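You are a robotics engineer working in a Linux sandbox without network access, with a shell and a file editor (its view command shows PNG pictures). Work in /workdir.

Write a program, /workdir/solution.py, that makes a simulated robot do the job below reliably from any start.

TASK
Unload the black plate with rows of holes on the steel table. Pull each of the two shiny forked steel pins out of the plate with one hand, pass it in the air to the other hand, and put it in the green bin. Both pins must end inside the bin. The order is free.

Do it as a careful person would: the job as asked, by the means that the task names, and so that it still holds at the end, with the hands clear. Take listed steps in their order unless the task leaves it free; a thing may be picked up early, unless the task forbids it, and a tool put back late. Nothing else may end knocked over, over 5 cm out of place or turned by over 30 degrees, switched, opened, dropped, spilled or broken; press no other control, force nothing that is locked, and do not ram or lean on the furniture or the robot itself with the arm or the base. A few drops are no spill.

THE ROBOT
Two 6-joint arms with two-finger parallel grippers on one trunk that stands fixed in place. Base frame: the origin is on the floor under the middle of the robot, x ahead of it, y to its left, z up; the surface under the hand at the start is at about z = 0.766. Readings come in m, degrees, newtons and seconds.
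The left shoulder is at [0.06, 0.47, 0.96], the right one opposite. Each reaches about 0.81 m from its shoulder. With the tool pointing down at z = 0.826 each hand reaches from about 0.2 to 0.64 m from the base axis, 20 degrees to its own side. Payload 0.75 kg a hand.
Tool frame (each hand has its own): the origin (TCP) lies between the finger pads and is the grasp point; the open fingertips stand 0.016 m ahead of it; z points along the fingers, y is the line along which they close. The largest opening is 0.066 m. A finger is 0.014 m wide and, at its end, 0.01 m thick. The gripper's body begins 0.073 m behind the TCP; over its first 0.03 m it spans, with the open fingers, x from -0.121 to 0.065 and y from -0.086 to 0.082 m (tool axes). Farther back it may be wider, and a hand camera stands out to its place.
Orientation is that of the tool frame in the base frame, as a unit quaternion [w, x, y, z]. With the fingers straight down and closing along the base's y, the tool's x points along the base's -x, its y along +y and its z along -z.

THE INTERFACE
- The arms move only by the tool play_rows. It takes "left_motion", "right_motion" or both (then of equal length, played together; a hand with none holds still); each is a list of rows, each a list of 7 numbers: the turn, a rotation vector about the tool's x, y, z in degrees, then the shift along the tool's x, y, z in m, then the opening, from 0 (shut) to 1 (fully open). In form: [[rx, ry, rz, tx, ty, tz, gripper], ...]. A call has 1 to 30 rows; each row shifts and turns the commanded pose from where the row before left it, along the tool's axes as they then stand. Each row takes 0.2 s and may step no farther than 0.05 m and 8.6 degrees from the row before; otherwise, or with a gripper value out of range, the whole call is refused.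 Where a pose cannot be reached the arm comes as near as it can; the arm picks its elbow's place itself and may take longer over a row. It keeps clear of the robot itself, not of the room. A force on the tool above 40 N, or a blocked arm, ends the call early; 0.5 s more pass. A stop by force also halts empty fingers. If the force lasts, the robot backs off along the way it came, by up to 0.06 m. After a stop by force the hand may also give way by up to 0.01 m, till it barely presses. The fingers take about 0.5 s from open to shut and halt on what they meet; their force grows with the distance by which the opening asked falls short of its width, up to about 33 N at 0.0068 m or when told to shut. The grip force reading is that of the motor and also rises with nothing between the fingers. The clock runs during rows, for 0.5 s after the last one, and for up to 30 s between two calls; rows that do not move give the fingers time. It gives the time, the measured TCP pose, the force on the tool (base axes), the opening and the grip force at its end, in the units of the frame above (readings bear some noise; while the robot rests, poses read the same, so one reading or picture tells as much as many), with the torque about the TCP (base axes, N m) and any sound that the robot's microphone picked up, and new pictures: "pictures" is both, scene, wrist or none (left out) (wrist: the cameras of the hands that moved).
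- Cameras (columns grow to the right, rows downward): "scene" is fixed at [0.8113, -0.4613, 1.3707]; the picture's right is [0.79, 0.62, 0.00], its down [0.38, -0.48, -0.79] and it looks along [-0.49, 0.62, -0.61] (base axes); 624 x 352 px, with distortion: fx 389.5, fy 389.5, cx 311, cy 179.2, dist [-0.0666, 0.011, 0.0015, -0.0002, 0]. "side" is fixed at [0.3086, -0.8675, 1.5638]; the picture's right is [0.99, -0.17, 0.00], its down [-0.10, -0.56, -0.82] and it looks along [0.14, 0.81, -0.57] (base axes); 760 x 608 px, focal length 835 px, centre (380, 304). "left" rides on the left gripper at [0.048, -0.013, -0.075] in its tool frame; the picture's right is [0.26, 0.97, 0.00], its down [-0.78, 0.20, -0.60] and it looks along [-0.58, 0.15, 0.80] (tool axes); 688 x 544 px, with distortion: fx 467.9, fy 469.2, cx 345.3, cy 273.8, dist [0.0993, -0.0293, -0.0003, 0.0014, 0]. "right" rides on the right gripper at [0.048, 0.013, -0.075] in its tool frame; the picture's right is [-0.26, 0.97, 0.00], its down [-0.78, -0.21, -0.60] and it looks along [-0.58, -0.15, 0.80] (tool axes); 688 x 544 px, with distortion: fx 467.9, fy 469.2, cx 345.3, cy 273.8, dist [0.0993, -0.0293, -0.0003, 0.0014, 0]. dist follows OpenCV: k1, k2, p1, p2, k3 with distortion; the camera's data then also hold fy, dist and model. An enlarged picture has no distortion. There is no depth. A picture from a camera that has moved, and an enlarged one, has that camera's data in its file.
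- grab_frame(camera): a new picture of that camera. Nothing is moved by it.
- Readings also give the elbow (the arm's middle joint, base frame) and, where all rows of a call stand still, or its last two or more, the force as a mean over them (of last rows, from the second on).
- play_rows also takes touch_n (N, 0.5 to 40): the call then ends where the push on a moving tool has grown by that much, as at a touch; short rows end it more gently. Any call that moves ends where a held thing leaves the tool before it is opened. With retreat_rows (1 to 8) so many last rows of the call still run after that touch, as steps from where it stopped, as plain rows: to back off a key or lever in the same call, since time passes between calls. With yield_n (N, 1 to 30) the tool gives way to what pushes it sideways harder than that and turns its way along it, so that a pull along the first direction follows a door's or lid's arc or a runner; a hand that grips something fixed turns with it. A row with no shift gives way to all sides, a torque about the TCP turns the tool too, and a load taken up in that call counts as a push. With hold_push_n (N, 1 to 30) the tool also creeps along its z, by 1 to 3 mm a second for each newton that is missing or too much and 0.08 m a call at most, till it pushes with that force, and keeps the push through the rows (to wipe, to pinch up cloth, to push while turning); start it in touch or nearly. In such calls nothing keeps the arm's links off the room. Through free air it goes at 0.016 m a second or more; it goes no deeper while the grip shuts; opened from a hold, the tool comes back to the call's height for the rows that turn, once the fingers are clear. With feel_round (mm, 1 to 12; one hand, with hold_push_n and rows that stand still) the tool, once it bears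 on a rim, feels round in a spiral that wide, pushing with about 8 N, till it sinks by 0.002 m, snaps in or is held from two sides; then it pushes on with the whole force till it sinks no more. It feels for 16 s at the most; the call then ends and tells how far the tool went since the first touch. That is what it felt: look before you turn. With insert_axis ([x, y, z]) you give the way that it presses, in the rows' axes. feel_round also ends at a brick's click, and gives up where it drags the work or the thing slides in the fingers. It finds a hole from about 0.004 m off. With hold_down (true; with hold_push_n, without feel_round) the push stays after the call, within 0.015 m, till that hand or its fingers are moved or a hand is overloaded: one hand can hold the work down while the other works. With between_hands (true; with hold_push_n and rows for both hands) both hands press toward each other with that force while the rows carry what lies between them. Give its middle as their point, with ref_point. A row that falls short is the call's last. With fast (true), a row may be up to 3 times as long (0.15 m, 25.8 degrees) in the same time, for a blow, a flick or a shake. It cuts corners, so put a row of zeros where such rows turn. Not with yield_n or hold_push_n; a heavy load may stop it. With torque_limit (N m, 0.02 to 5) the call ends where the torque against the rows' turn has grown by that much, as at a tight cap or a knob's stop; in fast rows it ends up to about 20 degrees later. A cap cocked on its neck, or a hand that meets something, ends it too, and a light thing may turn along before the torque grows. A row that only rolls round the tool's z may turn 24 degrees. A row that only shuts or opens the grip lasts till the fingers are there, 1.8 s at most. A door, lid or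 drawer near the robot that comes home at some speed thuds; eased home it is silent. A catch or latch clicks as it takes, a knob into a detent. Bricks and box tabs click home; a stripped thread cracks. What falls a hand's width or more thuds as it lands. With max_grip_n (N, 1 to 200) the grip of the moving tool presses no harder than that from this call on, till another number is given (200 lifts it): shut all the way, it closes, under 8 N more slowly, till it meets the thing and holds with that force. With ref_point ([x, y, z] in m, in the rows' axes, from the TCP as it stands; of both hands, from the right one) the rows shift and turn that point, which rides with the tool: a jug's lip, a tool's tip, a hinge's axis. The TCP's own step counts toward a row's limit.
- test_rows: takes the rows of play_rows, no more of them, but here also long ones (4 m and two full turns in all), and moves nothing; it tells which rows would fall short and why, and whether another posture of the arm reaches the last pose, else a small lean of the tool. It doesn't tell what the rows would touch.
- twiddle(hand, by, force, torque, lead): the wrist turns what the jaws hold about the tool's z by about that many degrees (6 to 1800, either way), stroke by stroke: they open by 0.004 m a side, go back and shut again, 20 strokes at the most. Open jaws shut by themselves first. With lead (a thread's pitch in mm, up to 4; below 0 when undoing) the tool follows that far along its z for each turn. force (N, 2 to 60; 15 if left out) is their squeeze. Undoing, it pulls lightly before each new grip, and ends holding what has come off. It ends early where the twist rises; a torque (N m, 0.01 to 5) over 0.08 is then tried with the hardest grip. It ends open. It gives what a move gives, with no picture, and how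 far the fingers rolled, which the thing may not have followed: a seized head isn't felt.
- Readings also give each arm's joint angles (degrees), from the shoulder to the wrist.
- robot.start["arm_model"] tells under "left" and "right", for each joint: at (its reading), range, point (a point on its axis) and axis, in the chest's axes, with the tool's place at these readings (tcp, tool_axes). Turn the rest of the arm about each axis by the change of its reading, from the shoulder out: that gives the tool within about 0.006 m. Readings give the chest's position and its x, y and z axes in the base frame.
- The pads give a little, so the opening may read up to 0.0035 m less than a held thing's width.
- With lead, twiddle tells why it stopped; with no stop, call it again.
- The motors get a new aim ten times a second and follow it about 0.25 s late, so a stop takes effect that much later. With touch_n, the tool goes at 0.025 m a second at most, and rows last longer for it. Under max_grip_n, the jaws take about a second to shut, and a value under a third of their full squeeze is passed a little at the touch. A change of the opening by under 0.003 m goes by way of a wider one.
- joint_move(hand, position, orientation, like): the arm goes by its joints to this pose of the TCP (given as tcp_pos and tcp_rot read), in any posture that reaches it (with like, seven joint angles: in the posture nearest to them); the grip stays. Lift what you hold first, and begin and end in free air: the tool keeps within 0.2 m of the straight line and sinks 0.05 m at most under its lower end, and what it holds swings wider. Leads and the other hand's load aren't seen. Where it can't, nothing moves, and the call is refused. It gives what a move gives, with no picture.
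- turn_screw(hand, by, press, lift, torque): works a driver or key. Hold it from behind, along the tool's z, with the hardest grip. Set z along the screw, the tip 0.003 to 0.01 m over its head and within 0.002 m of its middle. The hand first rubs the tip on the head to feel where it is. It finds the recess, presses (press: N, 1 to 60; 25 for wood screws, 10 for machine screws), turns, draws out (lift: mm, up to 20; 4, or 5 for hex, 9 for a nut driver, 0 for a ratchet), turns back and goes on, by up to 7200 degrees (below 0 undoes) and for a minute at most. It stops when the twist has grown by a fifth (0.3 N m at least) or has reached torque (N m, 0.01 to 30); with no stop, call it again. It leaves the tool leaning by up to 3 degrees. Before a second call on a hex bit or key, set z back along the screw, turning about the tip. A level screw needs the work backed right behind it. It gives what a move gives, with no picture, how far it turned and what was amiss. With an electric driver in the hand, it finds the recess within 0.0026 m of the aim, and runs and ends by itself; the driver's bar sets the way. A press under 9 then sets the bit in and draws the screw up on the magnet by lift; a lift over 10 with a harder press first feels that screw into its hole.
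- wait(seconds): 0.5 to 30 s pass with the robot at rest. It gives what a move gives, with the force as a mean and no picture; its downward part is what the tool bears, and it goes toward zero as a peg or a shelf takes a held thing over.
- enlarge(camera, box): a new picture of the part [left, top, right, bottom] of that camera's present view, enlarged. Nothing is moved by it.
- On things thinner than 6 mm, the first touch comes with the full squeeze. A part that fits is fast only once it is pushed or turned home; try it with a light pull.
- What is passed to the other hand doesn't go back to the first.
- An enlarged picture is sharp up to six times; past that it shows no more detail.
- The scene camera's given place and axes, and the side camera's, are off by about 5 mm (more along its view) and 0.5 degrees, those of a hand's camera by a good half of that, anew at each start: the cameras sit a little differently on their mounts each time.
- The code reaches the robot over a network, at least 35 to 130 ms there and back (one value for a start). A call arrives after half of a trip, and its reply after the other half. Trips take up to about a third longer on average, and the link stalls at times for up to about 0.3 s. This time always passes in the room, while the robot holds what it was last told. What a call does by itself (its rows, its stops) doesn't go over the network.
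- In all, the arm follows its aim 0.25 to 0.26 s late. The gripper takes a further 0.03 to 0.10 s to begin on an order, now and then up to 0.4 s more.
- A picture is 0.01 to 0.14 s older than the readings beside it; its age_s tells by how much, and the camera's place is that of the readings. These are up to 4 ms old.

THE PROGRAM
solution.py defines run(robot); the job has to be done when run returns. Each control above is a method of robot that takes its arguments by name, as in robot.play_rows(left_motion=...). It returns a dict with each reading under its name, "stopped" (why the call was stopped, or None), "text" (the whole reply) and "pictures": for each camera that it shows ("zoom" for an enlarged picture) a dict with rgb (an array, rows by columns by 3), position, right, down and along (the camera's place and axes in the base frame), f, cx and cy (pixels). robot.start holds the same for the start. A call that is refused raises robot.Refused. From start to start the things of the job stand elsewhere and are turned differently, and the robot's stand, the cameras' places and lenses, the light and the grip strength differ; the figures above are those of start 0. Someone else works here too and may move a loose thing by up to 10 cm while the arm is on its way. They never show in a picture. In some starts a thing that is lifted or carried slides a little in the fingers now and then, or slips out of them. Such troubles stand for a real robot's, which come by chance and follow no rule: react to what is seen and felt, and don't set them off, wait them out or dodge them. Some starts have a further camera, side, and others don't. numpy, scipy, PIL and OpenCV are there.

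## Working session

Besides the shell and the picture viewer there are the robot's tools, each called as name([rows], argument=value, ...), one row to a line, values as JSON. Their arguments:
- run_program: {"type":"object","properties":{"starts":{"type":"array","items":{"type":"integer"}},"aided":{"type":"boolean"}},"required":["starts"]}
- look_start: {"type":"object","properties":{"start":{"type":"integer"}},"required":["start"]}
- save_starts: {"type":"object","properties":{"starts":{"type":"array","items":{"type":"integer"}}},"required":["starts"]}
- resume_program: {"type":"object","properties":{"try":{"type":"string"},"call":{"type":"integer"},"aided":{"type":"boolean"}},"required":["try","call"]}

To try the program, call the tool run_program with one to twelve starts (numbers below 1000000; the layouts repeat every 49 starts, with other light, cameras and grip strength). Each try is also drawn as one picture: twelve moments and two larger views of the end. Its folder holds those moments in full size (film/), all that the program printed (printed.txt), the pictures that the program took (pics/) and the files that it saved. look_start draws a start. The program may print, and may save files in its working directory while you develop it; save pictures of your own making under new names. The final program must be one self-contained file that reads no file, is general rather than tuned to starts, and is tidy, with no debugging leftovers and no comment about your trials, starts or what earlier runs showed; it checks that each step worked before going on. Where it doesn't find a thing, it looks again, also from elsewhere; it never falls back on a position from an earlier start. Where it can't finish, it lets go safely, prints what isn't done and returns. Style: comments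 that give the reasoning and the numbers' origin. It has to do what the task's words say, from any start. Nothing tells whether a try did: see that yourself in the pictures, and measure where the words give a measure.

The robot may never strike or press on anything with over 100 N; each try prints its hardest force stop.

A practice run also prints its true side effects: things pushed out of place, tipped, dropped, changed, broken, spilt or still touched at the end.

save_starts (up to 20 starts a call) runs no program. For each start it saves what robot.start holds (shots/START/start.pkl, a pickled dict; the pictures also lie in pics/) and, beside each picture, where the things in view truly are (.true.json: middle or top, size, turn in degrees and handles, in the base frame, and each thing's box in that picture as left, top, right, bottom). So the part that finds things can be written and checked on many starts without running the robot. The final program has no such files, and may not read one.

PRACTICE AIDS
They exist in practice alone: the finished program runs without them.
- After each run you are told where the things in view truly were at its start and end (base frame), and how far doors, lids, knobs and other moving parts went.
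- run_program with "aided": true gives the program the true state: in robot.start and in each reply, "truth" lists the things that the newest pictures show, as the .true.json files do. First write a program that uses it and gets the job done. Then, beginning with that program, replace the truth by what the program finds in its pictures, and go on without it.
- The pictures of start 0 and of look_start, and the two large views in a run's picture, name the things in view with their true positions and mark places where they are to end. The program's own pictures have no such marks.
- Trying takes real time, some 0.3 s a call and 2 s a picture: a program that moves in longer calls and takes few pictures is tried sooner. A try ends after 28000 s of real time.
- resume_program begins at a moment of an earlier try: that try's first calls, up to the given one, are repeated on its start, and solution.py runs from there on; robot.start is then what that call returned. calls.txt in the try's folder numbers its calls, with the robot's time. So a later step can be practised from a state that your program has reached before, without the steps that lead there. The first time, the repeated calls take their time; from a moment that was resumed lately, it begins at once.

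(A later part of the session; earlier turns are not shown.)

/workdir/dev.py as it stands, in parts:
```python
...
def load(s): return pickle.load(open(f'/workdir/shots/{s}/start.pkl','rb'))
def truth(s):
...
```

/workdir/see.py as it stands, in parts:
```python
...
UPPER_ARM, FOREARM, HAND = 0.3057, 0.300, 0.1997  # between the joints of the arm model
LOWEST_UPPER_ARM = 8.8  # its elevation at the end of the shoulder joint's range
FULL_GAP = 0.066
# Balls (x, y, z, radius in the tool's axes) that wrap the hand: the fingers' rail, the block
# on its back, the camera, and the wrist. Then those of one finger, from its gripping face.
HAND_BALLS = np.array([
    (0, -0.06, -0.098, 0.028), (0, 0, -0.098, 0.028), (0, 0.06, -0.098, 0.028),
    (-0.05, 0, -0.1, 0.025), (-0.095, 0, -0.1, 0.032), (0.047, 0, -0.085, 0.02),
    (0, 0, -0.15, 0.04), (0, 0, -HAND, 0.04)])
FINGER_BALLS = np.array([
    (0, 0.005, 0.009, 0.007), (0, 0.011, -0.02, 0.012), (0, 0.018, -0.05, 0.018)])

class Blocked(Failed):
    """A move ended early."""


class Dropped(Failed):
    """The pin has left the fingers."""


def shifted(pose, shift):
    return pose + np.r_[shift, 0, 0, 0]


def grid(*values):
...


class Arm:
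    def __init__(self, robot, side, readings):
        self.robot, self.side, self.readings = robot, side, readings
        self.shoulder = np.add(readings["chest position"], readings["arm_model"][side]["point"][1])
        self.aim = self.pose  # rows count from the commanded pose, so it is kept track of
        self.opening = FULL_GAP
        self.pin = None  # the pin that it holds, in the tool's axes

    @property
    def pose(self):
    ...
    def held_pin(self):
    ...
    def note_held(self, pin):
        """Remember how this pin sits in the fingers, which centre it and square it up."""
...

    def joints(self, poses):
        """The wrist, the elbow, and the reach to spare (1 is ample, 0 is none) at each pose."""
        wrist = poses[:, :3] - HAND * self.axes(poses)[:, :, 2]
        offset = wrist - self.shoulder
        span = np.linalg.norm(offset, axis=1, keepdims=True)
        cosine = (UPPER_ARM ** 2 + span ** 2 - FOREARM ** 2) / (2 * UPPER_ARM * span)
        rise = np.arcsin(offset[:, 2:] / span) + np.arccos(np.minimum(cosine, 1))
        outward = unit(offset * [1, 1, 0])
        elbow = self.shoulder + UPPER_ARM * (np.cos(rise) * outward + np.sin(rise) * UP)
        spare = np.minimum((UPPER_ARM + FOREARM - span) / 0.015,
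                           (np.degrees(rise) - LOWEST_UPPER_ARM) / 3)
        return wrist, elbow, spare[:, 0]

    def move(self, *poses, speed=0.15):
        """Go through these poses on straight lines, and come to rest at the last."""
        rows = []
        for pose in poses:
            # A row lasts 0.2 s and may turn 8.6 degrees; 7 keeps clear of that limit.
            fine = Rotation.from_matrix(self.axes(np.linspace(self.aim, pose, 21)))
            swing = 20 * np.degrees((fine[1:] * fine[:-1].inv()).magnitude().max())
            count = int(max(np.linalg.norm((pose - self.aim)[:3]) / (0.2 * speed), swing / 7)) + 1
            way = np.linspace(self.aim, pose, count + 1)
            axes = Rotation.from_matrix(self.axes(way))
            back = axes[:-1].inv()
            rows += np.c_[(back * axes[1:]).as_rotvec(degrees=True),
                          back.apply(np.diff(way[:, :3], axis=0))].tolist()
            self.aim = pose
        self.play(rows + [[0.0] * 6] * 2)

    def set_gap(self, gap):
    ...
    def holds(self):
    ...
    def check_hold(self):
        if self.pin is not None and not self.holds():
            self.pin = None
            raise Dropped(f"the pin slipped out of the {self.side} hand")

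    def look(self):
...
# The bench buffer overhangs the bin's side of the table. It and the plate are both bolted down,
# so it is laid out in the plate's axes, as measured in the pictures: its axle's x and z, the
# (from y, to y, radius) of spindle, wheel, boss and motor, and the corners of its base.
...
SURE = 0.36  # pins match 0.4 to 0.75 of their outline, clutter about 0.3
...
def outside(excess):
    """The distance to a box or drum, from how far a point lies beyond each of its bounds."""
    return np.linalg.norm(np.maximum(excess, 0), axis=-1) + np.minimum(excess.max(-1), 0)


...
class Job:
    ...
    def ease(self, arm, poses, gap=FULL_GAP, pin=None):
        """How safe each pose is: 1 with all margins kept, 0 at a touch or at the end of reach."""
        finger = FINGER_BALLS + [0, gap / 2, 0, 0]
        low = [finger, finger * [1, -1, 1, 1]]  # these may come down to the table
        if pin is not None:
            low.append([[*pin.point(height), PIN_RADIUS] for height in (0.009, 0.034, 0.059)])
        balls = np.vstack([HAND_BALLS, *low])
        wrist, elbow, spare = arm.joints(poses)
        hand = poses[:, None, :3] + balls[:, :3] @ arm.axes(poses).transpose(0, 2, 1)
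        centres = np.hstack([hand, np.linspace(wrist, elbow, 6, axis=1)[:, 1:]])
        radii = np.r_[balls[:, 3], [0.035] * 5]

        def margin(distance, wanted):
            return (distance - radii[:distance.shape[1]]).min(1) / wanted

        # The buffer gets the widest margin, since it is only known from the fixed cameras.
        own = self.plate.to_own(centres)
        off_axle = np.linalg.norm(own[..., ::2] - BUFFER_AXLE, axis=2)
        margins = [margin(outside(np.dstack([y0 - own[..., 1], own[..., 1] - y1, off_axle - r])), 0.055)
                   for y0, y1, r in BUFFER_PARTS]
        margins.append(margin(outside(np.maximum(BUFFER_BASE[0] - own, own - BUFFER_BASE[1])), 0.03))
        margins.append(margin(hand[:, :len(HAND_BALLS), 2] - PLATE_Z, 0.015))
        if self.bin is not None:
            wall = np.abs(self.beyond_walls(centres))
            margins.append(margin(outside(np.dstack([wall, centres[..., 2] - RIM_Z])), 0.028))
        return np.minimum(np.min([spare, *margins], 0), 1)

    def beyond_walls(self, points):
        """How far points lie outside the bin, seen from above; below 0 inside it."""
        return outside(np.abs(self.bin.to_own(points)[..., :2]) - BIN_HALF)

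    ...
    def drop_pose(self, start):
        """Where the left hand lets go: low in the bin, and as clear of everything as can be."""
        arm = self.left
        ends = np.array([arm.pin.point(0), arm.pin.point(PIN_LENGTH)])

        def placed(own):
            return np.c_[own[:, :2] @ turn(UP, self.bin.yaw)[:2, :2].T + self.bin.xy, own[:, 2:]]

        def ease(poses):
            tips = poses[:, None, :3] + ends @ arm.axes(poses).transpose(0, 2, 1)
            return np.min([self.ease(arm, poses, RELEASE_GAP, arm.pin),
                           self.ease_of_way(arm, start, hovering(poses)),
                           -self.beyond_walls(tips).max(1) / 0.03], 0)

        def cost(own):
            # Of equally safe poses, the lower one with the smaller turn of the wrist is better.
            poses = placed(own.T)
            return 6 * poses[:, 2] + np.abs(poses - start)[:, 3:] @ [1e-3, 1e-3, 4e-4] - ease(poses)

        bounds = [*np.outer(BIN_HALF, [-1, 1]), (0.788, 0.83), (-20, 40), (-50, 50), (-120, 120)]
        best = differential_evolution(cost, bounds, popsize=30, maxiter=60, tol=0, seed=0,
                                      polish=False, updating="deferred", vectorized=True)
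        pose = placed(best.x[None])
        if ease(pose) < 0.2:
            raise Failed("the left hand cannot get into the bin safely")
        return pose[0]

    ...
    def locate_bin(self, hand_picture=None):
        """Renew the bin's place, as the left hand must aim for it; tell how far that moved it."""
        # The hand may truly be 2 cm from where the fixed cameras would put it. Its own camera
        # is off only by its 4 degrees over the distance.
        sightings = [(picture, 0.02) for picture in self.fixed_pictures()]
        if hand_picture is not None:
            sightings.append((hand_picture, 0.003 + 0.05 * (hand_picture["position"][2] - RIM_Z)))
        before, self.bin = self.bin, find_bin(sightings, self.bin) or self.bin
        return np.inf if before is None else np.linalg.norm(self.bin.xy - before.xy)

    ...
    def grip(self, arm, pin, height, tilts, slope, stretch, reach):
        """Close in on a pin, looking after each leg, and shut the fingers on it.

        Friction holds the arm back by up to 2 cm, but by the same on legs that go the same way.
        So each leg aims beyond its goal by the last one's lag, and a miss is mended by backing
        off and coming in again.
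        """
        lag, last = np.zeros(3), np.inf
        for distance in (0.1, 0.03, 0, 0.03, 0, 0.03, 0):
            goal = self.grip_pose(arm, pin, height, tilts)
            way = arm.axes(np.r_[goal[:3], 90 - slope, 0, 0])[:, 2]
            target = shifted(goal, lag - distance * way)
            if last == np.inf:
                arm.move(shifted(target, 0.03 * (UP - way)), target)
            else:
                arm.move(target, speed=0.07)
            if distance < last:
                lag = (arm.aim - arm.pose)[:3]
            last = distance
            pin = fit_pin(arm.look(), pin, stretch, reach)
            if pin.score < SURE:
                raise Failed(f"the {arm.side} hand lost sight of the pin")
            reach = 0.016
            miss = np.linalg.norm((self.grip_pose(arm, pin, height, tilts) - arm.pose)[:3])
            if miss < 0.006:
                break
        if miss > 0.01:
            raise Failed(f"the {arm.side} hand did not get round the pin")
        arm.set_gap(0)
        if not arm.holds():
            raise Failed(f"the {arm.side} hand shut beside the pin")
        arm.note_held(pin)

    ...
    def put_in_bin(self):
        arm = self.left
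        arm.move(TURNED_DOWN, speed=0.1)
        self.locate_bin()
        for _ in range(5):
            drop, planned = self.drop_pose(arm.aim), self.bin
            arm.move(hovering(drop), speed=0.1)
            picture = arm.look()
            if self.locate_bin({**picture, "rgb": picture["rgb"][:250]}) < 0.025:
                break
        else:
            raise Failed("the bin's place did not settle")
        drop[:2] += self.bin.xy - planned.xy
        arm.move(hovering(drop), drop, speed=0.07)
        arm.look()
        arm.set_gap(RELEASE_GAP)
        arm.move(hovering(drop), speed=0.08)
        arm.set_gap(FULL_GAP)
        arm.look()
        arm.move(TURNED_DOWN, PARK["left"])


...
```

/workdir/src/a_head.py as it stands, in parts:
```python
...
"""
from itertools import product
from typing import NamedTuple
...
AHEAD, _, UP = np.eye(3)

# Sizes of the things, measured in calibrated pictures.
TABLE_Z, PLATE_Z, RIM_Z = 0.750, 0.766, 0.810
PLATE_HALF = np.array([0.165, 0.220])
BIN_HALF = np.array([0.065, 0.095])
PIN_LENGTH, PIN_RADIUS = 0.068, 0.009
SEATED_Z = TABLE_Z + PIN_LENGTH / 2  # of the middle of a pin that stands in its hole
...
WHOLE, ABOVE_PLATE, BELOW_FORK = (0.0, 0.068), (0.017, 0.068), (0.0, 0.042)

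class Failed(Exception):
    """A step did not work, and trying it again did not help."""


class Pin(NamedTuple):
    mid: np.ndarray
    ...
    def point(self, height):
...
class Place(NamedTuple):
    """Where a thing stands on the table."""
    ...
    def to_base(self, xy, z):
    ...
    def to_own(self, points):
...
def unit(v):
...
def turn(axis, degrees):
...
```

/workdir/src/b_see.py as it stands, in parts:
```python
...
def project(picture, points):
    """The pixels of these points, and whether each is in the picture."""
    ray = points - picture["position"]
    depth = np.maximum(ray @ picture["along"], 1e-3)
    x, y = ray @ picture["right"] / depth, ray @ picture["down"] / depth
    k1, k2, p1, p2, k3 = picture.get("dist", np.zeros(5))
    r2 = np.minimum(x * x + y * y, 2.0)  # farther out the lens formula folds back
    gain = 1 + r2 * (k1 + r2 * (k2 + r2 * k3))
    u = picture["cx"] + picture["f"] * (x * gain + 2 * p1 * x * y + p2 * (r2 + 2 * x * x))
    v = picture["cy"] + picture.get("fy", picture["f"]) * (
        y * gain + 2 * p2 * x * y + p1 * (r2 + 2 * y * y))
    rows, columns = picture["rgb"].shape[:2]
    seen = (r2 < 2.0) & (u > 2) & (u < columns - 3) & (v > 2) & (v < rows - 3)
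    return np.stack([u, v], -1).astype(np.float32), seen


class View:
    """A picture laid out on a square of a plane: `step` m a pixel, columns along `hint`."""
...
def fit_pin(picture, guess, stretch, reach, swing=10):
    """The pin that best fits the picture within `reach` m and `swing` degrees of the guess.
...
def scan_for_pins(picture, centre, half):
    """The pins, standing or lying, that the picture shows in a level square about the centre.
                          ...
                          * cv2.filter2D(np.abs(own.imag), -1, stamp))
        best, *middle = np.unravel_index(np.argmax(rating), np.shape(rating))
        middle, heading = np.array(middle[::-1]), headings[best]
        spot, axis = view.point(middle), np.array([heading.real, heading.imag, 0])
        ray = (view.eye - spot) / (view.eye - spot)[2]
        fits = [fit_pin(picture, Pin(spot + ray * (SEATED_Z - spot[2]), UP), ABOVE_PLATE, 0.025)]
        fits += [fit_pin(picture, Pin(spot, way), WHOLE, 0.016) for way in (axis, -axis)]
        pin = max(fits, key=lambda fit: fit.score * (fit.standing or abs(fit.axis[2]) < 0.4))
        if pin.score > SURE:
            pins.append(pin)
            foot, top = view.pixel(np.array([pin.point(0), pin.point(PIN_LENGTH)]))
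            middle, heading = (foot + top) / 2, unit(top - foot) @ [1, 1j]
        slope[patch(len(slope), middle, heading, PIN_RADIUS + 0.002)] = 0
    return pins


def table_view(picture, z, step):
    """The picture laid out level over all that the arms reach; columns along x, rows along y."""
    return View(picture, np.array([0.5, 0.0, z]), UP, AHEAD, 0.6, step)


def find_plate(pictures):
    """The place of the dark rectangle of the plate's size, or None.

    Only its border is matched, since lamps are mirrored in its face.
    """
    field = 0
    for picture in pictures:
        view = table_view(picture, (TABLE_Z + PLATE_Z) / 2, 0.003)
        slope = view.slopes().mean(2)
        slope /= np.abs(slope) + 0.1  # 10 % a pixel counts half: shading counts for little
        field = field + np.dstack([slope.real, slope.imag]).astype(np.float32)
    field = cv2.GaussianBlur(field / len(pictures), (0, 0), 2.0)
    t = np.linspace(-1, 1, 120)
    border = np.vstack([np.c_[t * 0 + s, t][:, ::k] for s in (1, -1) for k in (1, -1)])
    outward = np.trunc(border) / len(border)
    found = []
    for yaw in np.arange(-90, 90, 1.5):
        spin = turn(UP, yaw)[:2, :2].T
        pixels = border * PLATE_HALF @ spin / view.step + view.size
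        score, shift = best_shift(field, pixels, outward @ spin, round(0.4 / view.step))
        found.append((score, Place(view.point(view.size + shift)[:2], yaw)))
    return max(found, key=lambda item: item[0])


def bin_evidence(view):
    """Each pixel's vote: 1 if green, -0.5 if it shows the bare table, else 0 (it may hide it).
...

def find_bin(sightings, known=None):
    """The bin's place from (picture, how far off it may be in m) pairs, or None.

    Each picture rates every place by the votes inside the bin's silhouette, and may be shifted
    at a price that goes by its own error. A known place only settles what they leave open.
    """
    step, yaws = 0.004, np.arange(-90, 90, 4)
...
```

```bash
cd /workdir && python3 - <<'E'
s=open('src/b_see.py').read()
s=s.replace('''        if pin.score > SURE:
            pins.append(pin)
''','''        if pin.score > FOUND and apart(pin, pins, 1.5 * PIN_RADIUS):
            pins.append(pin)
''')
s=s.replace('''def table_view(''','''def apart(pin, others, distance):
    return all(np.linalg.norm((pin.mid - other.mid)[:2]) > distance for other in others)


def table_view(''')
s=s.replace('''    return max(found, key=lambda item: item[0])
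''','''    score, place = max(found, key=lambda item: item[0])
    return place if score > 0.14 else None  # the plate rates 0.2 to 0.36, clutter about 0.1
''')
s=s.replace('''def find_bin(''','''def lies_in_bin(picture, pin):
    """Whether there is green on both sides of the pin. Its place alone is not sure enough."""
    view = View(picture, pin.mid, UP, pin.axis, PIN_LENGTH / 2, 0.002)
    sides = np.array_split(bin_evidence(view) > 0, 3)[::2]
    return not pin.standing and min(side.mean() for side in sides) > 0.2


def find_bin(''')
open('src/b_see.py','w').write(s)

s=open('src/a_head.py').read()
s=s.replace("from itertools import product","from contextlib import suppress\nfrom functools import partial\nfrom itertools import product")
s=s.replace('''

class Failed(Exception):
    """A step did not work, and trying it again did not help."""
''','''# A pin matches 0.4 to 0.75 of its outline and clutter about 0.3. Following a pin that is
# known asks for less than finding one.
FOUND, FOLLOWED = 0.40, 0.36


class Failed(Exception):
    """A step did not work."""
''')
open('src/a_head.py','w').write(s)

s=open('src/c_arm.py').read()
s=s.replace('''class Dropped(Failed):
    """The pin has left the fingers."""

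''','')
s=s.replace('''        self.pin = None  # the pin that it holds, in the tool's axes
''','''        self.pin = None  # the pin that it holds, in the tool's axes
        self.exit = None  # from a tight spot, the pose to go to before any other
''')
a=s.index('    def joints('); b=s.index('    def move(')
s=s[:a]+'''    def joints(self, poses):
        """The wrist, the elbow, and the reach to spare (1 is ample, 0 is none) at each pose."""
        x, y, z = self.axes(poses).transpose(2, 0, 1)
        wrist = poses[:, :3] - HAND * z
        offset = wrist - self.shoulder
        span = np.linalg.norm(offset, axis=1, keepdims=True)
        cosine = (UPPER_ARM ** 2 + span ** 2 - FOREARM ** 2) / (2 * UPPER_ARM * span)
        rise = np.arcsin(offset[:, 2:] / span) + np.arccos(np.minimum(cosine, 1))
        outward = unit(offset * [1, 1, 0])
        elbow = self.shoulder + UPPER_ARM * (np.cos(rise) * outward + np.sin(rise) * UP)
        # The wrist's hinge is square to forearm and hand. It must be well bent to lean, and the
        # last joint, which counts from it, takes up the twist that leaning brings.
        hinge = np.cross(unit(wrist - elbow), z)
        bend = (hinge * np.cross(UP, outward)).sum(1)
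        lean, roll = poses[:, 4:].T
        twist = np.degrees(np.arctan2((hinge * x).sum(1), (hinge * y).sum(1))) - roll
        spare = [(UPPER_ARM + FOREARM - span[:, 0]) / 0.015,
                 (np.degrees(rise[:, 0]) - LOWEST_UPPER_ARM) / 3,
                 np.where(np.abs(lean) > 2, bend / 0.3, 1),
                 (LAST_JOINT - np.abs(roll + (twist + 90) % 180 - 90)) / 8]
        return wrist, elbow, np.min(spare, 0)

'''+s[b:]
s=s.replace("FULL_GAP = 0.066\n","LAST_JOINT = 175  # its range either way\nFULL_GAP = 0.066\n")
s=s.replace("raise Dropped(","raise Dropped(self.pose[:3], ")
s=s.replace('''class Blocked(Failed):
    """A move ended early."""

''','''class Blocked(Failed):
    """A move ended early."""


class Dropped(Failed):
    """The pin has left the fingers."""

    def __init__(self, where, text):
        super().__init__(text)
        self.where = where

''')
open('src/c_arm.py','w').write(s)
E
cat > src/d_plan.py <<'E'


# ---------------------------------------------------------------- choosing poses

# The bench buffer overhangs the bin's side of the table. It and the plate are both bolted down,
# so it is laid out in the plate's axes, as measured in the pictures: its axle's x and z, the
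# (from y, to y, radius) of spindle, wheel, boss and motor, and the corners of its base.
BUFFER_AXLE = np.array([0.087, 1.003])
BUFFER_PARTS = [(0.327, 0.52, 0.016), (0.375, 0.415, 0.076), (0.51, 0.57, 0.04), (0.56, 1.2, 0.09)]
BUFFER_BASE = np.array([(-0.205, 0.495, TABLE_Z), (0.325, 1.2, 0.81)])

# Over the middle of the plate, either hand has the reach and the room to turn any way.
OPEN_SPACE = np.array([0.36, 0.0, 0.895])
HOVER_Z = 0.875  # the fingertips clear the rim by 2 cm even when the arm sags
# Heights on the pin to grip it at. The first two keep the two hands' fingers apart.
FORK_GRIP, FLANGE_GRIP, MIDDLE_GRIP = 0.052, 0.016, PIN_LENGTH / 2
# Openings: round a standing pin, and narrower where the fingers come down beside a lying one.
STANDING_GAP, LYING_GAP, RELEASE_GAP = 0.05, 0.04, 0.035
FINGERTIP = np.array([0.007, 0.014, 0.016])  # its outer corner, with a pin in the fingers
CLEAR_VIEW = np.array([-0.07, 0, 0.17])  # in the tool's axes: seen, and not behind a finger


def outside(excess):
    """The distance to a box or drum, from how far a point lies beyond each of its bounds."""
    return np.linalg.norm(np.maximum(excess, 0), axis=-1) + np.minimum(excess.max(-1), 0)


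def hovering(pose):
    return np.where(np.arange(6) == 2, HOVER_Z, pose)


def way_in(axes, slope=25):
    """The direction in which a hand with these axes closes in, at least this steeply down.

    It lies 20 degrees from the fingers toward the camera's axis, which keeps the pin in view.
    """
    way = axes @ turn([0, -1, 0], 20)[:, 2]
    way[..., 2] = np.minimum(way[..., 2], -np.sin(np.radians(slope)))
    return unit(way)


def hanging_tilt(own_axis):
    """The tilt at which a pin that lies this way in the tool's axes hangs foot down."""
    return np.degrees(np.arctan2(-own_axis[..., 0], -own_axis[..., 2]))


def can_hang(own_axis):
    """Whether it can hang so between the hands: beyond level, their bodies would meet."""
    return (hanging_tilt(own_axis) > 25) & (hanging_tilt(own_axis) < 98)


class Room:
    """What stands around the hands, and the poses that keep clear of it."""

    def __init__(self):
        self.plate = self.bin = None
        self.waiting = []  # the seated pins whose turn has not come

    def ease(self, arm, poses, gap=None):
        """How safe each pose is: 1 with all margins kept, 0 at a touch or at the end of reach."""
        finger = FINGER_BALLS + [0, (gap or arm.gap) / 2, 0, 0]
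        low = [finger, finger * [1, -1, 1, 1]]  # these may come down to the table
        if arm.pin is not None:
            low.append([[*arm.pin.point(height), PIN_RADIUS] for height in (0.009, 0.034, 0.059)])
        balls = np.vstack([HAND_BALLS, *low])
        wrist, elbow, spare = arm.joints(poses)
        hand = poses[:, None, :3] + balls[:, :3] @ arm.axes(poses).transpose(0, 2, 1)
        centres = np.hstack([hand, np.linspace(wrist, elbow, 6, axis=1)[:, 1:]])
        radii = np.r_[balls[:, 3], [0.035] * 5]
        margins = [spare]

        def keep(margin, *excess):
            distance = outside(np.dstack(excess))
            margins.append((distance - radii[:distance.shape[1]]).min(1) / margin)

        # The buffer gets the widest margin, since it is only known from the fixed cameras.
        own, height = self.plate.to_own(centres), centres[..., 2]
        off_axle = np.linalg.norm(own[..., ::2] - BUFFER_AXLE, axis=2)
        for first, last, radius in BUFFER_PARTS:
            keep(0.055, first - own[..., 1], own[..., 1] - last, off_axle - radius)
        keep(0.03, np.maximum(BUFFER_BASE[0] - own, own - BUFFER_BASE[1]))
        keep(0.015, height[:, :len(HAND_BALLS)] - PLATE_Z)
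        if self.bin is not None:
            keep(0.028, np.abs(self.beyond_walls(centres)), height - RIM_Z)
        for pin in self.waiting:
            off_axis = np.linalg.norm((centres - pin.mid)[..., :2], axis=2)
            keep(0.028, off_axis - PIN_RADIUS, height - TABLE_Z - PIN_LENGTH)
        return np.minimum(np.min(margins, 0), 1)

    def beyond_walls(self, points):
        """How far points lie outside the bin, seen from above; below 0 inside it."""
        return outside(np.abs(self.bin.to_own(points)[..., :2]) - BIN_HALF)

    def route(self, arm, goal):
        """The poses on the way to the goal: through the open space if that is clearly safer."""
        first, second = (np.r_[OPEN_SPACE, pose[3:]] for pose in (arm.aim, goal))

        def worth(stops):
            way = np.vstack([np.linspace(a, b, 15) for a, b in zip([arm.aim, *stops], stops)])
            return min(self.ease(arm, way).min(), 0.8) - 0.1 * len(stops)

        return max([goal], [first, goal], [second, goal], [first, second, goal], key=worth)

    def view_pose(self, arm, spot, roll):
        """A safe pose that shows this spot, with about this roll, or None if there is none."""
        poses = grid(*spot[:, None], range(0, 41, 10), [0], range(-140, 141, 20))
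        back = np.c_[arm.axes(poses) @ CLEAR_VIEW, np.zeros((len(poses), 3))]
        views = np.vstack([poses - distance * back for distance in (1, 1.3, 1.6)])
        ease = self.ease(arm, views, FULL_GAP) * (views[:, 2] > HOVER_Z + 0.01)
        cost = np.linalg.norm(views[:, :3] - spot, axis=1)
        cost += np.abs(views[:, 3:] - [0, 0, roll]) @ [1e-3, 0, 1e-3]
        best = np.argmax(ease - cost)
        return views[best] if ease[best] > 0.5 else None

    def side_grip(self, arm, height, tilts, pin):
        """The pose that grips an upright pin at this height, its foot toward the tool's x.

        Earlier tilts are preferred. At the end of its reach, the arm grips with the fingertips.
        """
        poses = grid(*pin.point(height)[:, None], tilts, [0], [0])
        own = pin.axis @ arm.axes(poses)
        poses[:, 5] = np.degrees(np.arctan2(-own[:, 1], -own[:, 0]))
        short = np.repeat([0, 0.003, 0.006], len(poses))
        cost = np.tile(np.linspace(0, 0.1, len(poses)), 3) + 80 * short
        poses = np.tile(poses, (3, 1))
        poses[:, :3] -= short[:, None] * arm.axes(poses)[:, :, 2]
        return poses[np.argmax(self.ease(arm, poses, arm.opening) - cost)]

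    def ground_pose(self, arm, point, misfit):
        """The best pose with the fingertips on the ground beside this point of a lying pin.

        Also gives its worth, 1 at best and below 0 if it is useless. `misfit` tells by how many
        degrees the tool's axes miss what is wanted; 30 is about all that will do.
        """
        poses = grid(*point[:, None], range(-20, 51, 5), range(-40, 41, 10), range(-165, 166, 5))
        axes = arm.axes(poses)
        climb = np.abs(axes[:, 2])
        # Unless the fingers close level, the lower one lands while the other is still too high.
        slant = np.degrees(np.arcsin(climb[:, 1]))
        cost = (misfit(axes) / 45) ** 2 + (slant / 25) ** 2
        cost += np.abs(poses - arm.aim)[:, 3:] @ [2e-3, 2e-3, 5e-4]
        poses[:, :3] -= ((climb @ FINGERTIP - PIN_RADIUS) / climb[:, 2])[:, None] * axes[:, :, 2]
        poses, axes, cost = (each[cost < 1] for each in (poses, axes, cost))
        back = np.c_[way_in(axes), np.zeros((len(poses), 3))]
        worth = np.min([self.ease(arm, poses - d * back, LYING_GAP) for d in (0, 0.05, 0.1)], 0)
        best = np.argmax(worth * (1 - cost))
        return poses[best], worth[best] * (1 - cost[best])

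    def top_grip(self, arm, height, pin):
        """The pose that grips a lying pin at this height, and its worth.

        The fingers turn a pin that lies askew as they shut. At the fork, they take it so that
        it can be passed on.
        """
        def misfit(axes):
            own = pin.axis @ axes
            askew = np.degrees(np.arcsin(np.abs(own[:, 1])))
            return np.where(can_hang(own) | (height != FORK_GRIP), askew, 90)

        return self.ground_pose(arm, pin.point(height), misfit)

    def drop_pose(self, arm):
        """Where the hand lets go: low in the bin, and as clear of everything as can be."""
        start, ends = arm.aim, np.array([arm.pin.point(0), arm.pin.point(PIN_LENGTH)])

        def placed(own):
            return np.c_[own[:, :2] @ turn(UP, self.bin.yaw)[:2, :2].T + self.bin.xy, own[:, 2:]]

        def tips(poses):
            return poses[:, None, :3] + ends @ arm.axes(poses).transpose(0, 2, 1)

        def ease(poses):
            way = [self.ease(arm, start + s * (hovering(poses) - start)) for s in (0.5, 0.75, 1)]
            return np.min([*way, self.ease(arm, poses, RELEASE_GAP),
                           -self.beyond_walls(tips(poses)).max(1) / 0.03,
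                           (tips(poses)[..., 2].min(1) - TABLE_Z - PIN_RADIUS) / 0.02], 0)

        def cost(own):
            # Of equally safe poses, the one with the shorter fall and the smaller turn is better.
            poses = placed(own.T)
            turning = np.abs(poses - start)[:, 3:] @ [1e-3, 1e-3, 4e-4]
            return 8 * tips(poses)[..., 2].mean(1) + turning - ease(poses)

        bounds = [*np.outer(BIN_HALF, [-1, 1]), (0.788, 0.83), (-20, 40), (-50, 50), (-120, 120)]
        best = differential_evolution(cost, bounds, popsize=30, maxiter=60, tol=0, seed=0,
                                      polish=False, updating="deferred", vectorized=True)
        pose = placed(best.x[None])
        if ease(pose) < 0.2:
            raise Failed("the left hand cannot get into the bin safely")
        return pose[0]
E
cat > src/e_job.py <<'E'


# ---------------------------------------------------------------- the job

# The hands meet where both reach with ease, high enough for a level hand to clear the bin.
MEETING = np.array([0.39, -0.03, 0.90])
LAY_SPOT = np.array([0.39, -0.07, PLATE_Z + PIN_RADIUS])  # on the plate, in reach of both
PARK = {"left": np.r_[0.24, 0.22, 1, 0, 0, 0], "right": np.r_[0.24, -0.24, 1, 0, 0, 0]}
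SAME_PIN = 0.06  # two looks may disagree on a pin's place by up to this much


class Lost(Failed):
    """The pin is nowhere to be seen."""


class Job:
    def __init__(self, robot):
        self.robot, self.room, readings = robot, Room(), dict(robot.start)
        self.left, self.right = Arm(robot, "left", readings), Arm(robot, "right", readings)
        self.arms = (self.left, self.right)
        self.binned = 0
        # Of the pin in work: where it was last, and whether the left hand has taken it over.
        self.last_seen, self.passed = None, False

    # ---- getting about

    def back_out(self):
        """Bring both hands out of any tight spot by the way that they came."""
        for arm in self.arms:
            if arm.pin is None and arm.opening == 0:
                arm.set_gap(LYING_GAP)
            if arm.exit is not None:
                arm.move(arm.exit, speed=0.06)
                arm.exit = None

    def park(self, arm):
        if not np.allclose(arm.aim, PARK[arm.side]):
            arm.move(*self.room.route(arm, PARK[arm.side]))

    def go(self, arm, goal):
        """Go to a pose in free air, after the other hand has made way if it is empty."""
        other = self.left if arm is self.right else self.right
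        if other.pin is not None:
            arm.move(goal)
        else:
            self.park(other)
            arm.move(*self.room.route(arm, goal), speed=0.15 if arm.pin is None else 0.1)

    # ---- finding

    def look_at(self, arm, spot, roll=0):
        """This hand's picture of the spot, or None if it has no safe view of it."""
        pose = self.room.view_pose(arm, spot, roll)
        if pose is None:
            return None
        self.go(arm, pose)
        if arm.opening < FULL_GAP:
            arm.set_gap(FULL_GAP)
        return arm.look()

    def fixed_pictures(self):
        names = [name for name in ("scene", "side") if name in self.robot.start["pictures"]]
        return [self.robot.grab_frame(camera=name)["pictures"][name] for name in names]

    def locate_bin(self, hand_picture=None):
        """Renew the bin's place, as the left hand must aim for it; tell how far that moved it."""
        # The hand may truly be 2 cm from where the fixed cameras would put it. Its own camera
        # is off only by its 4 degrees over the distance.
        sightings = [(picture, 0.02) for picture in self.fixed_pictures()]
        if hand_picture is not None:
            sightings.append((hand_picture, 0.003 + 0.05 * (hand_picture["position"][2] - RIM_Z)))
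        before = self.room.bin
        self.room.bin = find_bin(sightings, before) or before
        return np.inf if before is None else np.linalg.norm(self.room.bin.xy - before.xy)

    def survey(self):
        """Find the plate, the bin and the two pins, with the arms out of the cameras' way."""
        room = self.room
        for arm in self.arms:
            arm.move(shifted(arm.aim, -0.06 * AHEAD), PARK[arm.side])  # first away from the buffer
        room.plate = (find_plate(self.fixed_pictures())
                      or find_plate([*self.fixed_pictures(), self.left.look(), self.right.look()]))
        if room.plate is None:
            raise Failed("the plate was not found")

        self.locate_bin()
        for spot in grid((0.4, 0.55), (0.15, 0, 0.3), [PLATE_Z]):
            if room.bin is None:
                self.locate_bin(self.look_at(self.left, spot))
        if room.bin is None:
            raise Failed("the bin was not found")
        self.locate_bin(self.look_at(self.left, np.r_[room.bin.xy, PLATE_Z]))

        # Each look takes in about a third of the plate; the rolls show what the fingers hid.
        for roll, x, y in grid((0, 60), (0.06, -0.08), (0, 0.14, -0.14)):
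            spot = room.plate.to_base((x, y), SEATED_Z)
            picture = self.look_at(self.right, spot, roll)
            for pin in scan_for_pins(picture, spot, 0.2) if picture else ():
                on_plate = outside(np.abs(room.plate.to_own(pin.mid)[:2]) - PLATE_HALF) < 0.02
                if pin.standing and on_plate and apart(pin, room.waiting, SAME_PIN):
                    room.waiting.append(pin)
            if len(room.waiting) >= 2:
                break
        # The nearer pin goes first, as it would stand under the hand that pulls the other.
        room.waiting.sort(key=lambda pin: np.linalg.norm(pin.mid - self.right.shoulder))

    def search(self):
        """Look where the pin was last, from three sides, and then farther and farther around.

        Yields the hand that looked, the spot that it looked at, and the pins that it saw outside
        the bin and in it. Once the pin is passed on, the right hand keeps out of it.
        """
        around = sorted(grid(*[np.arange(-2, 3) * 0.12] * 2), key=np.linalg.norm)
        for roll, offset in [(r, around[0]) for r in (0, 120, -120)] + [(0, a) for a in around[1:]]:
            spot = np.r_[self.last_seen[:2] + offset, PLATE_Z]
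            for arm in [self.left] if self.passed else [self.right, self.left]:
                picture = self.look_at(arm, spot, roll)
                if picture is not None:
                    yield arm, spot, *self.sort_pins(picture, spot)
                    break

    def sort_pins(self, picture, spot):
        """The pins in this picture that are loose, and those in the bin; not the waiting one."""
        loose, binned = [], []
        for pin in scan_for_pins(picture, spot, 0.16):
            if lies_in_bin(picture, pin):
                binned.append(pin)
            elif not pin.standing or apart(pin, self.room.waiting, SAME_PIN):
                loose.append(pin)
        return loose, binned

    # ---- handling

    def grip(self, arm, pin, plan, stretch, reach, slope=25):
        """Close in on a pin, looking after each leg, and shut the fingers on it.

        Friction holds the arm back by up to 2 cm, but by the same on legs that go the same way.
        So each leg aims beyond its goal by the last one's lag, and a miss is mended by backing
        off and coming in again.
        """
        goal, lag, last = plan(pin), np.zeros(3), np.inf
        for distance in (0.1, 0.03, 0, 0.03, 0, 0.03, 0):
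            way = way_in(arm.axes(goal), slope)
            target = shifted(goal, lag - distance * way)
            if last == np.inf:
                self.go(arm, shifted(target, 0.03 * (UP - way)))
                arm.exit = target
            arm.move(target, speed=0.07)
            if distance < last:
                lag = (arm.aim - arm.pose)[:3]
            pin = fit_pin(arm.look(), pin, stretch, reach)
            if pin.score < FOLLOWED:
                raise Failed(f"the {arm.side} hand lost sight of the pin")
            goal, last, reach = plan(pin), distance, 0.016
            miss = np.linalg.norm((goal - arm.pose)[:3])
            if miss < 0.006:
                break
        if miss > 0.01:
            raise Failed(f"the {arm.side} hand did not get round the pin")
        arm.set_gap(0)
        if not arm.holds():
            raise Failed(f"the {arm.side} hand shut beside the pin")
        arm.note_held(pin)

    def choose_grip(self, pin):
        """The hand that is to pick this pin up, and the height on the pin where it grips."""
        if pin.standing:
            return self.left if self.passed else self.right, FORK_GRIP
        grips = [(self.left, MIDDLE_GRIP)]
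        if not self.passed:
            grips = [(self.right, FORK_GRIP), (self.right, MIDDLE_GRIP), *grips]
        # Of grips that are good enough, the first one saves laying the pin down once more.
        worths = [min(self.room.top_grip(*grip, pin)[1], 0.55) for grip in grips]
        return grips[np.argmax(worths)] if max(worths) > 0.05 else (None, None)

    def track_down(self):
        """Find the pin in work. Count it if it has arrived in the bin, else pick it up."""
        for looker, spot, loose, binned in self.search():
            if self.passed and len(binned) > self.binned:
                self.binned += 1
                return
            for pin in loose:
                arm, height = self.choose_grip(pin)
                if arm is None:
                    continue
                # The hand that grips needs its own look, and one from near, to be within 2 cm.
                if arm is not looker or np.linalg.norm((pin.mid - spot)[:2]) > 0.05:
                    picture = self.look_at(arm, pin.mid)
                    again = self.sort_pins(picture, pin.mid)[0] if picture else []
                    pin = next((p for p in again if not apart(p, [pin], SAME_PIN)), None)
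                if pin is not None:
                    return self.pick_up(arm, height, pin)
        raise Lost("the pin was seen neither in the bin nor within reach")

    def pick_up(self, arm, height, pin):
        self.last_seen = pin.mid
        if pin.standing:
            arm.set_gap(STANDING_GAP)
            plan = partial(self.room.side_grip, arm, height, range(45, 67, 3))
            self.grip(arm, pin, plan, ABOVE_PLATE, 0.035)
        else:
            arm.set_gap(LYING_GAP)
            self.grip(arm, pin, lambda pin: self.room.top_grip(arm, height, pin)[0], WHOLE, 0.03)
        arm.exit = hovering(arm.aim)  # straight up, which draws a seated pin out of its hole

    def lay_down(self, arm):
        """Lay the held pin on the plate, where the right hand can take it whichever way."""
        def misfit(axes):
            return 2 * np.degrees(np.arcsin(np.abs(axes[:, 2] @ arm.pin.axis)))

        pose = self.room.ground_pose(arm, LAY_SPOT, misfit)[0]
        self.go(arm, hovering(pose))
        arm.exit = arm.aim
        with suppress(Blocked):  # a stop here means that it has met the plate
            arm.move(shifted(pose, -0.005 * UP), speed=0.04)
        arm.set_gap(LYING_GAP)
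        self.last_seen = LAY_SPOT

    def can_pass(self):
        """Whether the right hand holds the pin so that the flange can hang free below it."""
        pin = self.right.pin
        return pin is not None and can_hang(pin.axis) and pin.point(FORK_GRIP - 0.011)[0] > 0

    def pass_over(self):
        giver, taker = self.right, self.left
        pose = np.r_[MEETING, hanging_tilt(giver.pin.axis), 0, 0]
        self.go(giver, shifted(pose, -giver.axes(pose) @ giver.pin.point(FLANGE_GRIP)))
        seen = fit_pin(giver.look(), giver.held_pin(), WHOLE, 0.022, 20)  # it may have slid
        if seen.score > FOLLOWED:
            giver.note_held(seen)
        if not self.can_pass():
            return
        if taker.opening < FULL_GAP:
            taker.set_gap(FULL_GAP)
        plan = partial(self.room.side_grip, taker, FLANGE_GRIP, [80])
        self.grip(taker, giver.held_pin(), plan, BELOW_FORK, 0.055, slope=0)
        self.passed, taker.exit = True, None
        giver.exit = shifted(giver.aim, -0.08 * giver.axes(giver.aim)[:, 2])
        giver.set_gap(STANDING_GAP)

    def put_in_bin(self):
        arm = self.left
        # Between level and downward the wrist passes through straight, where it cannot lean.
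        # So the hand turns down first, and leans only on the way on to the bin.
        self.go(arm, np.r_[OPEN_SPACE, 10, 0, 0])
        self.locate_bin()
        for _ in range(5):  # someone may move the bin meanwhile
            drop, planned = self.room.drop_pose(arm), self.room.bin
            arm.move(hovering(drop), speed=0.1)
            picture = arm.look()
            # The shut fingers and the pin fill the picture's lower half.
            if self.locate_bin({**picture, "rgb": picture["rgb"][:250]}) < 0.025:
                break
        else:
            raise Failed("the bin's place did not settle")
        drop[:2] += self.room.bin.xy - planned.xy
        arm.exit = hovering(drop)
        arm.move(arm.exit, drop, speed=0.07)
        arm.set_gap(RELEASE_GAP)
        self.last_seen = self.room.bin.xy

    def step(self):
        """Do whatever comes next, going by which hand holds the pin, if any."""
        for arm in self.arms:
            arm.check_hold()
        self.back_out()
        if self.passed and self.left.pin is not None:
            self.put_in_bin()
        elif self.can_pass():
            self.pass_over()
        elif not self.let_go():
            self.track_down()

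    def let_go(self):
        """Lay down the pin if a hand holds it, and tell whether one did."""
        holders = [arm for arm in self.arms if arm.pin is not None]
        for arm in holders:
            self.lay_down(arm)
        return bool(holders)

    def unload(self, pin):
        """Get this seated pin into the bin, and pick it up again wherever it falls."""
        self.last_seen, self.passed, before = pin.mid, False, self.binned
        for _ in range(20):  # it takes four steps, and up to five more after each slip
            try:
                self.step()
            except (Failed, self.robot.Refused) as failure:
                print(f"Setback: {failure}.")
                if isinstance(failure, Dropped):
                    self.last_seen = failure.where
                if isinstance(failure, Lost):
                    return
            if self.binned > before:
                return
        self.back_out()
        self.let_go()


def run(robot):
    job = Job(robot)
    try:
        job.survey()
        while job.room.waiting and job.binned < 2:
            job.unload(job.room.waiting.pop(0))
        job.back_out()
        for arm in job.arms:
            job.park(arm)
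    except (Failed, robot.Refused) as failure:
        print(f"Stopped: {failure}.")
    if job.binned < 2:
        print(f"Not done: {2 - job.binned} of the two pins did not arrive in the bin.")
    else:
        print("Both pins lie in the bin.")
E
rm src/d_job.py
cat > src/z_debug.py <<'E'


# ================================================================ DEBUG (development only)
import time as _time, pickle as _pickle
np.set_printoptions(precision=3, suppress=True, linewidth=220)
_LOG = []; _STATE = {"n": 0, "truth": []}
def _p(*a):
    _LOG.append(" ".join(str(x) for x in a))
class _Spy:
    def __init__(s, robot): s._r = robot; s.start = robot.start; s.Refused = robot.Refused
    def __getattr__(s, name):
        f = getattr(s._r, name)
        def call(**k):
            r = f(**k); _STATE["n"] += 1
            if r.get("truth"): _STATE["truth"] = r["truth"]
            if "clock" in r:
                h = k.get("hand") or ("left" if "left_motion" in k else "right")
                _STATE["t"] = r["clock"]
                _p(f"#{_STATE['n']} {name} {h[0]} t{r['clock']} {np.array(r[h+'_tcp_pos'])} gap {r[h+'_finger_gap']} F {np.round(r[h+'_wrist_force']).astype(int)} q {np.round(r[h+'_joint angles']).astype(int)[[0,1,3,4,5,6]]}", r["stopped"] or "")
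                if r["stopped"] or "sound" in r["text"] or "hear" in r["text"]: _p("   TEXT", [l for l in r["text"].split("\n") if not l.startswith(("left", "right", "chest", "clock"))])
            else:
                tr = [(t["name"][:3], t["centre"], t.get("yaw"), t.get("tilt")) for t in r.get("truth") or [] if t["name"].endswith((" pin", " bin"))]
                _p(f"#{_STATE['n']} {name} {k['camera']}", tr if k['camera'] in ('left', 'right') else '')
            return r
        return call
def _wrap(owner, name, show):
    f = owner[name] if isinstance(owner, dict) else getattr(owner, name)
    def g(*a, **k):
        depth = _STATE.get("depth", 0); _STATE["depth"] = depth + (name == "scan_for_pins"); t = _time.time()
        try: r = f(*a, **k)
        finally: _STATE["depth"] = depth
        if not depth:
            text = show(r, *a)
            if text: _p(f"   {name} {text} [{_time.time()-t:.0f}s]")
        return r
    owner.__setitem__(name, g) if isinstance(owner, dict) else setattr(owner, name, g)
def _announce(name):
    f = getattr(Job, name)
    def g(self, *a):
        _p("STEP", name, *[getattr(x, "side", "") for x in a]); _STATE.setdefault("steps", []).append(name[:4] + (a[0].side[0].upper() if a else ""))
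        return f(self, *a)
    setattr(Job, name, g)
for _n in ("track_down", "pick_up", "lay_down", "pass_over", "put_in_bin"): _announce(_n)
_wrap(globals(), "fit_pin", lambda r, pic, g, *a: f"{r.score:.2f} {r.mid} ax {r.axis} moved {np.round((r.mid-g.mid)*1000).astype(int)}")
_wrap(globals(), "scan_for_pins", lambda r, pic, c, h: f"at {c} " + str([(round(float(p.score), 2), np.round(p.mid, 3).tolist(), np.round(p.axis, 1).tolist(), bool(lies_in_bin(pic, p))) for p in r]))
_wrap(globals(), "find_bin", lambda r, s, *a: f"{len(s)} {r and (r.xy, r.yaw)}")
_wrap(globals(), "find_plate", lambda r, *a: str(r and (r.xy, float(r.yaw))))
_wrap(Room, "route", lambda r, room, arm, goal: f"{len(r)} to {goal}" if len(r) > 1 else "")
_wrap(Room, "drop_pose", lambda r, j, arm: f"{r} ease {j.ease(arm, r[None], 0.035)} pin z {r[2] + (arm.axes(r) @ arm.pin.mid)[2]:.3f}")
_wrap(Room, "side_grip", lambda r, j, arm, *a: "" if np.linalg.norm((r - arm.pose)[:3]) > 0.02 else f"{r} miss {np.round((r-arm.pose)[:3]*1000,1)} ease {j.ease(arm, r[None], arm.opening)}")
_wrap(Room, "ground_pose", lambda r, j, arm, *a: f"{arm.side} {r[0]} worth {r[1]:.2f} miss {np.round((r[0]-arm.pose)[:3]*1000).astype(int)}")
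_wrap(Arm, "note_held", lambda r, arm, pin: f"{arm.side} {arm.pin.mid} {arm.pin.axis}")
def _init(self, *a):
    _p("!! raise", type(self).__name__, *a); _STATE.setdefault("steps", []).append("!" + type(self).__name__); Exception.__init__(self, *a)
Failed.__init__ = _init

# practice rig: let the pin go on purpose part-way through a carry, to exercise the recovery
_move = Arm.move
def _rigged(self, *poses, speed=0.15):
    rig = _STATE.get("rig")
    if rig and self.pin is not None and self.side == rig[0][0]:
        rig[0][1] -= 1
        if rig[0][1] < 0:
            share = rig.pop(0)[2]
            _move(self, self.aim + share * (poses[0] - self.aim), speed=speed)
            held = self.pin; self.set_gap(0.03); self.set_gap(0); self.pin = held
            _p("RIG drop", self.side, self.pose); self.check_hold()
    _move(self, *poses, speed=speed)
Arm.move = _rigged
_run = run
def run(robot):
    if "noside" in _MODE: robot.start["pictures"].pop("side", None)
    if "rig" in _MODE:
        rng = np.random.default_rng(int(robot.start["pictures"]["scene"]["rgb"].sum()))
        # moves with a pin: right 0 lift, 1 carry; left 0 turn down, 1 to hover
        first = [["right", 0, 1.0], ["right", 1, rng.uniform(0.1, 1)], ["left", 0, rng.uniform(0, 1)], ["left", 1, rng.uniform(0.1, 0.7)]][rng.integers(4)]
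        second = [["right", 0, 1.0], ["right", 1, rng.uniform(0.1, 0.6)], ["left", 1, rng.uniform(0.1, 0.7)]][rng.integers(3)]
        plans = [first, second]; unload = Job.unload
        def rigged_unload(self, pin):
            _STATE["rig"] = [plans.pop(0)] if plans else None
            unload(self, pin)
        Job.unload = rigged_unload
    try: _run(_Spy(robot))
    finally:
        open("debug.txt", "w").write("\n".join(_LOG) + "\n")
        print("calls", _STATE["n"], "t", _STATE.get("t"), " ".join(_STATE.get("steps", [])))
E
cat > build.sh <<'E'
#!/bin/bash
# build.sh final | debug [noside] [rig]
cd /workdir
cat src/a_head.py <(echo; echo) src/b_see.py src/c_arm.py src/d_plan.py src/e_job.py > see.py
cp see.py solution.py
if [ "$1" != final ]; then cat src/z_debug.py >> solution.py; echo "_MODE = '$*'" >> solution.py; fi
python3 -c "import solution" && wc -l see.py
E
./build.sh debug; python3 -m pyflakes see.py 2>/dev/null; awk 'length>100{print FILENAME": "FNR}' src/[a-e]*.py
cat > t6.py <<'E'
from dev import load,truth; from see import *; import time
np.set_printoptions(precision=3,suppress=True,linewidth=200)
class R: pass
def setup(s):
    d=load(s);T=truth(s); r=R(); r.start=d
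    pins=sorted([t['centre'] for t in T if t['name'].endswith(' pin')],key=lambda c:c[1]); b=[t for t in T if t['name'].endswith(' bin')][0]
    off=np.array(pins[0][:2])-[0.555,-0.18]
    if off[1]>0.1: off[1]-=0.185
    j=Job(r); j.room.plate=Place(np.array([0.448,-0.18])+off,0); j.room.bin=Place(np.array(b['centre'][:2]),b['yaw'])
    return j,off
if __name__=='__main__':
  for s in (0,1,3,4,6,9,12,16,20,24,25,26,29,35,48):
    j,off=setup(s); room=j.room
    room.waiting=[Pin(np.r_[np.array([0.555,0.005])+off,0.784],UP)]
    views=[room.view_pose(j.left,np.r_[room.bin.xy,PLATE_Z],r) for r in (0,120,-120)]
    ax=np.array([-np.sin(np.radians(80)),0,-np.cos(np.radians(80))]); j.left.pin=Pin(ax*0.018,ax)
    j.left.readings['left_finger_gap']=0.018; j.left.aim=np.r_[OPEN_SPACE,10,0,0]
    try: dr=room.drop_pose(j.left); e=(room.ease(j.left,dr[None],0.035)[0],room.ease(j.left,hovering(dr)[None])[0],dr[2]+(j.left.axes(dr)@j.left.pin.mid)[2])
    except Failed as f: dr=f;e=0
    print(s,room.bin.xy,room.bin.yaw,np.round(dr,2),np.round(e,3),[None if v is None else (round(float(v[2]),2),int(v[3]),int(v[5])) for v in views])
E
python3 t6.py
```

```text
1041 see.py
0 [0.525 0.162] -9.0 [  0.51   0.13   0.82  10.92 -49.83 109.02] [0.854 0.855 0.813] [(0.98, 20, 0), (0.92, 40, 40), (0.95, 40, -100)]
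1 [0.388 0.145] 0.0 [  0.39   0.12   0.79  -4.27 -11.16  82.85] [1.    1.    0.788] [(0.92, 10, 0), (0.92, 40, 120), (0.94, 10, -120)]
3 [0.502 0.171] -69.0 [  0.47   0.15   0.83   4.99 -49.98  89.28] [0.931 0.925 0.814] [(0.91, 30, 0), (0.89, 40, 40), (0.9, 40, -100)]
4 [0.326 0.199] 179.0 [ 0.32  0.18  0.79 -9.72 -1.    0.06] [1.    1.    0.788] [(0.94, 0, 0), (0.94, 20, 120), (0.94, 0, -120)]
6 [0.459 0.184] -90.0 [  0.43   0.19   0.81 -19.74 -33.51  52.05] [1.    1.    0.801] [(0.89, 30, 40), (0.89, 30, 40), (0.93, 30, -120)]
9 [0.377 0.202] -93.0 [  0.36   0.2    0.79   7.37  -8.69 103.43] [1.    1.    0.788] [(0.92, 10, 0), (0.93, 30, 120), (0.94, 10, -120)]
12 [0.467 0.176] 133.0 [  0.45   0.16   0.82   9.03 -48.44 112.52] [0.996 0.997 0.807] [(0.94, 20, 0), (0.89, 40, 40), (0.92, 40, -120)]
16 [0.437 0.188] 28.0 [  0.42   0.22   0.82  26.36 -44.25 113.82] [0.994 0.991 0.811] [(0.89, 30, -40), (0.89, 40, 80), (0.93, 30, -120)]
20 [0.367 0.27 ] 174.0 [  0.37   0.24   0.79  15.9   -8.23 119.55] [0.996 1.    0.787] [(0.92, 10, 0), (0.93, 30, 120), (0.94, 10, -120)]
24 [0.488 0.188] -135.0 [  0.51   0.16   0.82  11.83 -49.51  93.86] [0.627 0.638 0.804] [(0.91, 30, 0), (0.89, 40, 40), (0.9, 40, -100)]
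25 [0.497 0.201] -163.0 [  0.51   0.16   0.83  23.6  -47.58 113.26] [0.999 1.    0.814] [(0.91, 30, 0), (0.89, 40, 40), (0.9, 40, -100)]
26 [0.487 0.124] -14.0 [  0.48   0.1    0.82  -4.51 -47.08  86.34] [0.949 0.95  0.809] [(0.91, 30, 0), (0.91, 30, 0), (0.9, 40, -100)]
29 [0.393 0.249] 88.0 [  0.37   0.25   0.79  10.38 -13.53 114.16] [0.997 1.    0.791] [(0.92, 10, 0), (0.92, 40, 120), (0.94, 20, -120)]
35 [0.606 0.234] 143.0 [  0.58   0.2    0.83  35.02 -49.97 107.06] [0.638 0.643 0.816] [(0.95, 30, 0), (0.92, 40, 40), (0.99, 40, -100)]
48 [0.4   0.211] -5.0 [  0.4    0.19   0.81 -10.86 -38.65  66.39] [1.    1.    0.804] [(0.9, 20, 0), (0.92, 40, 120), (0.94, 20, -120)]
```

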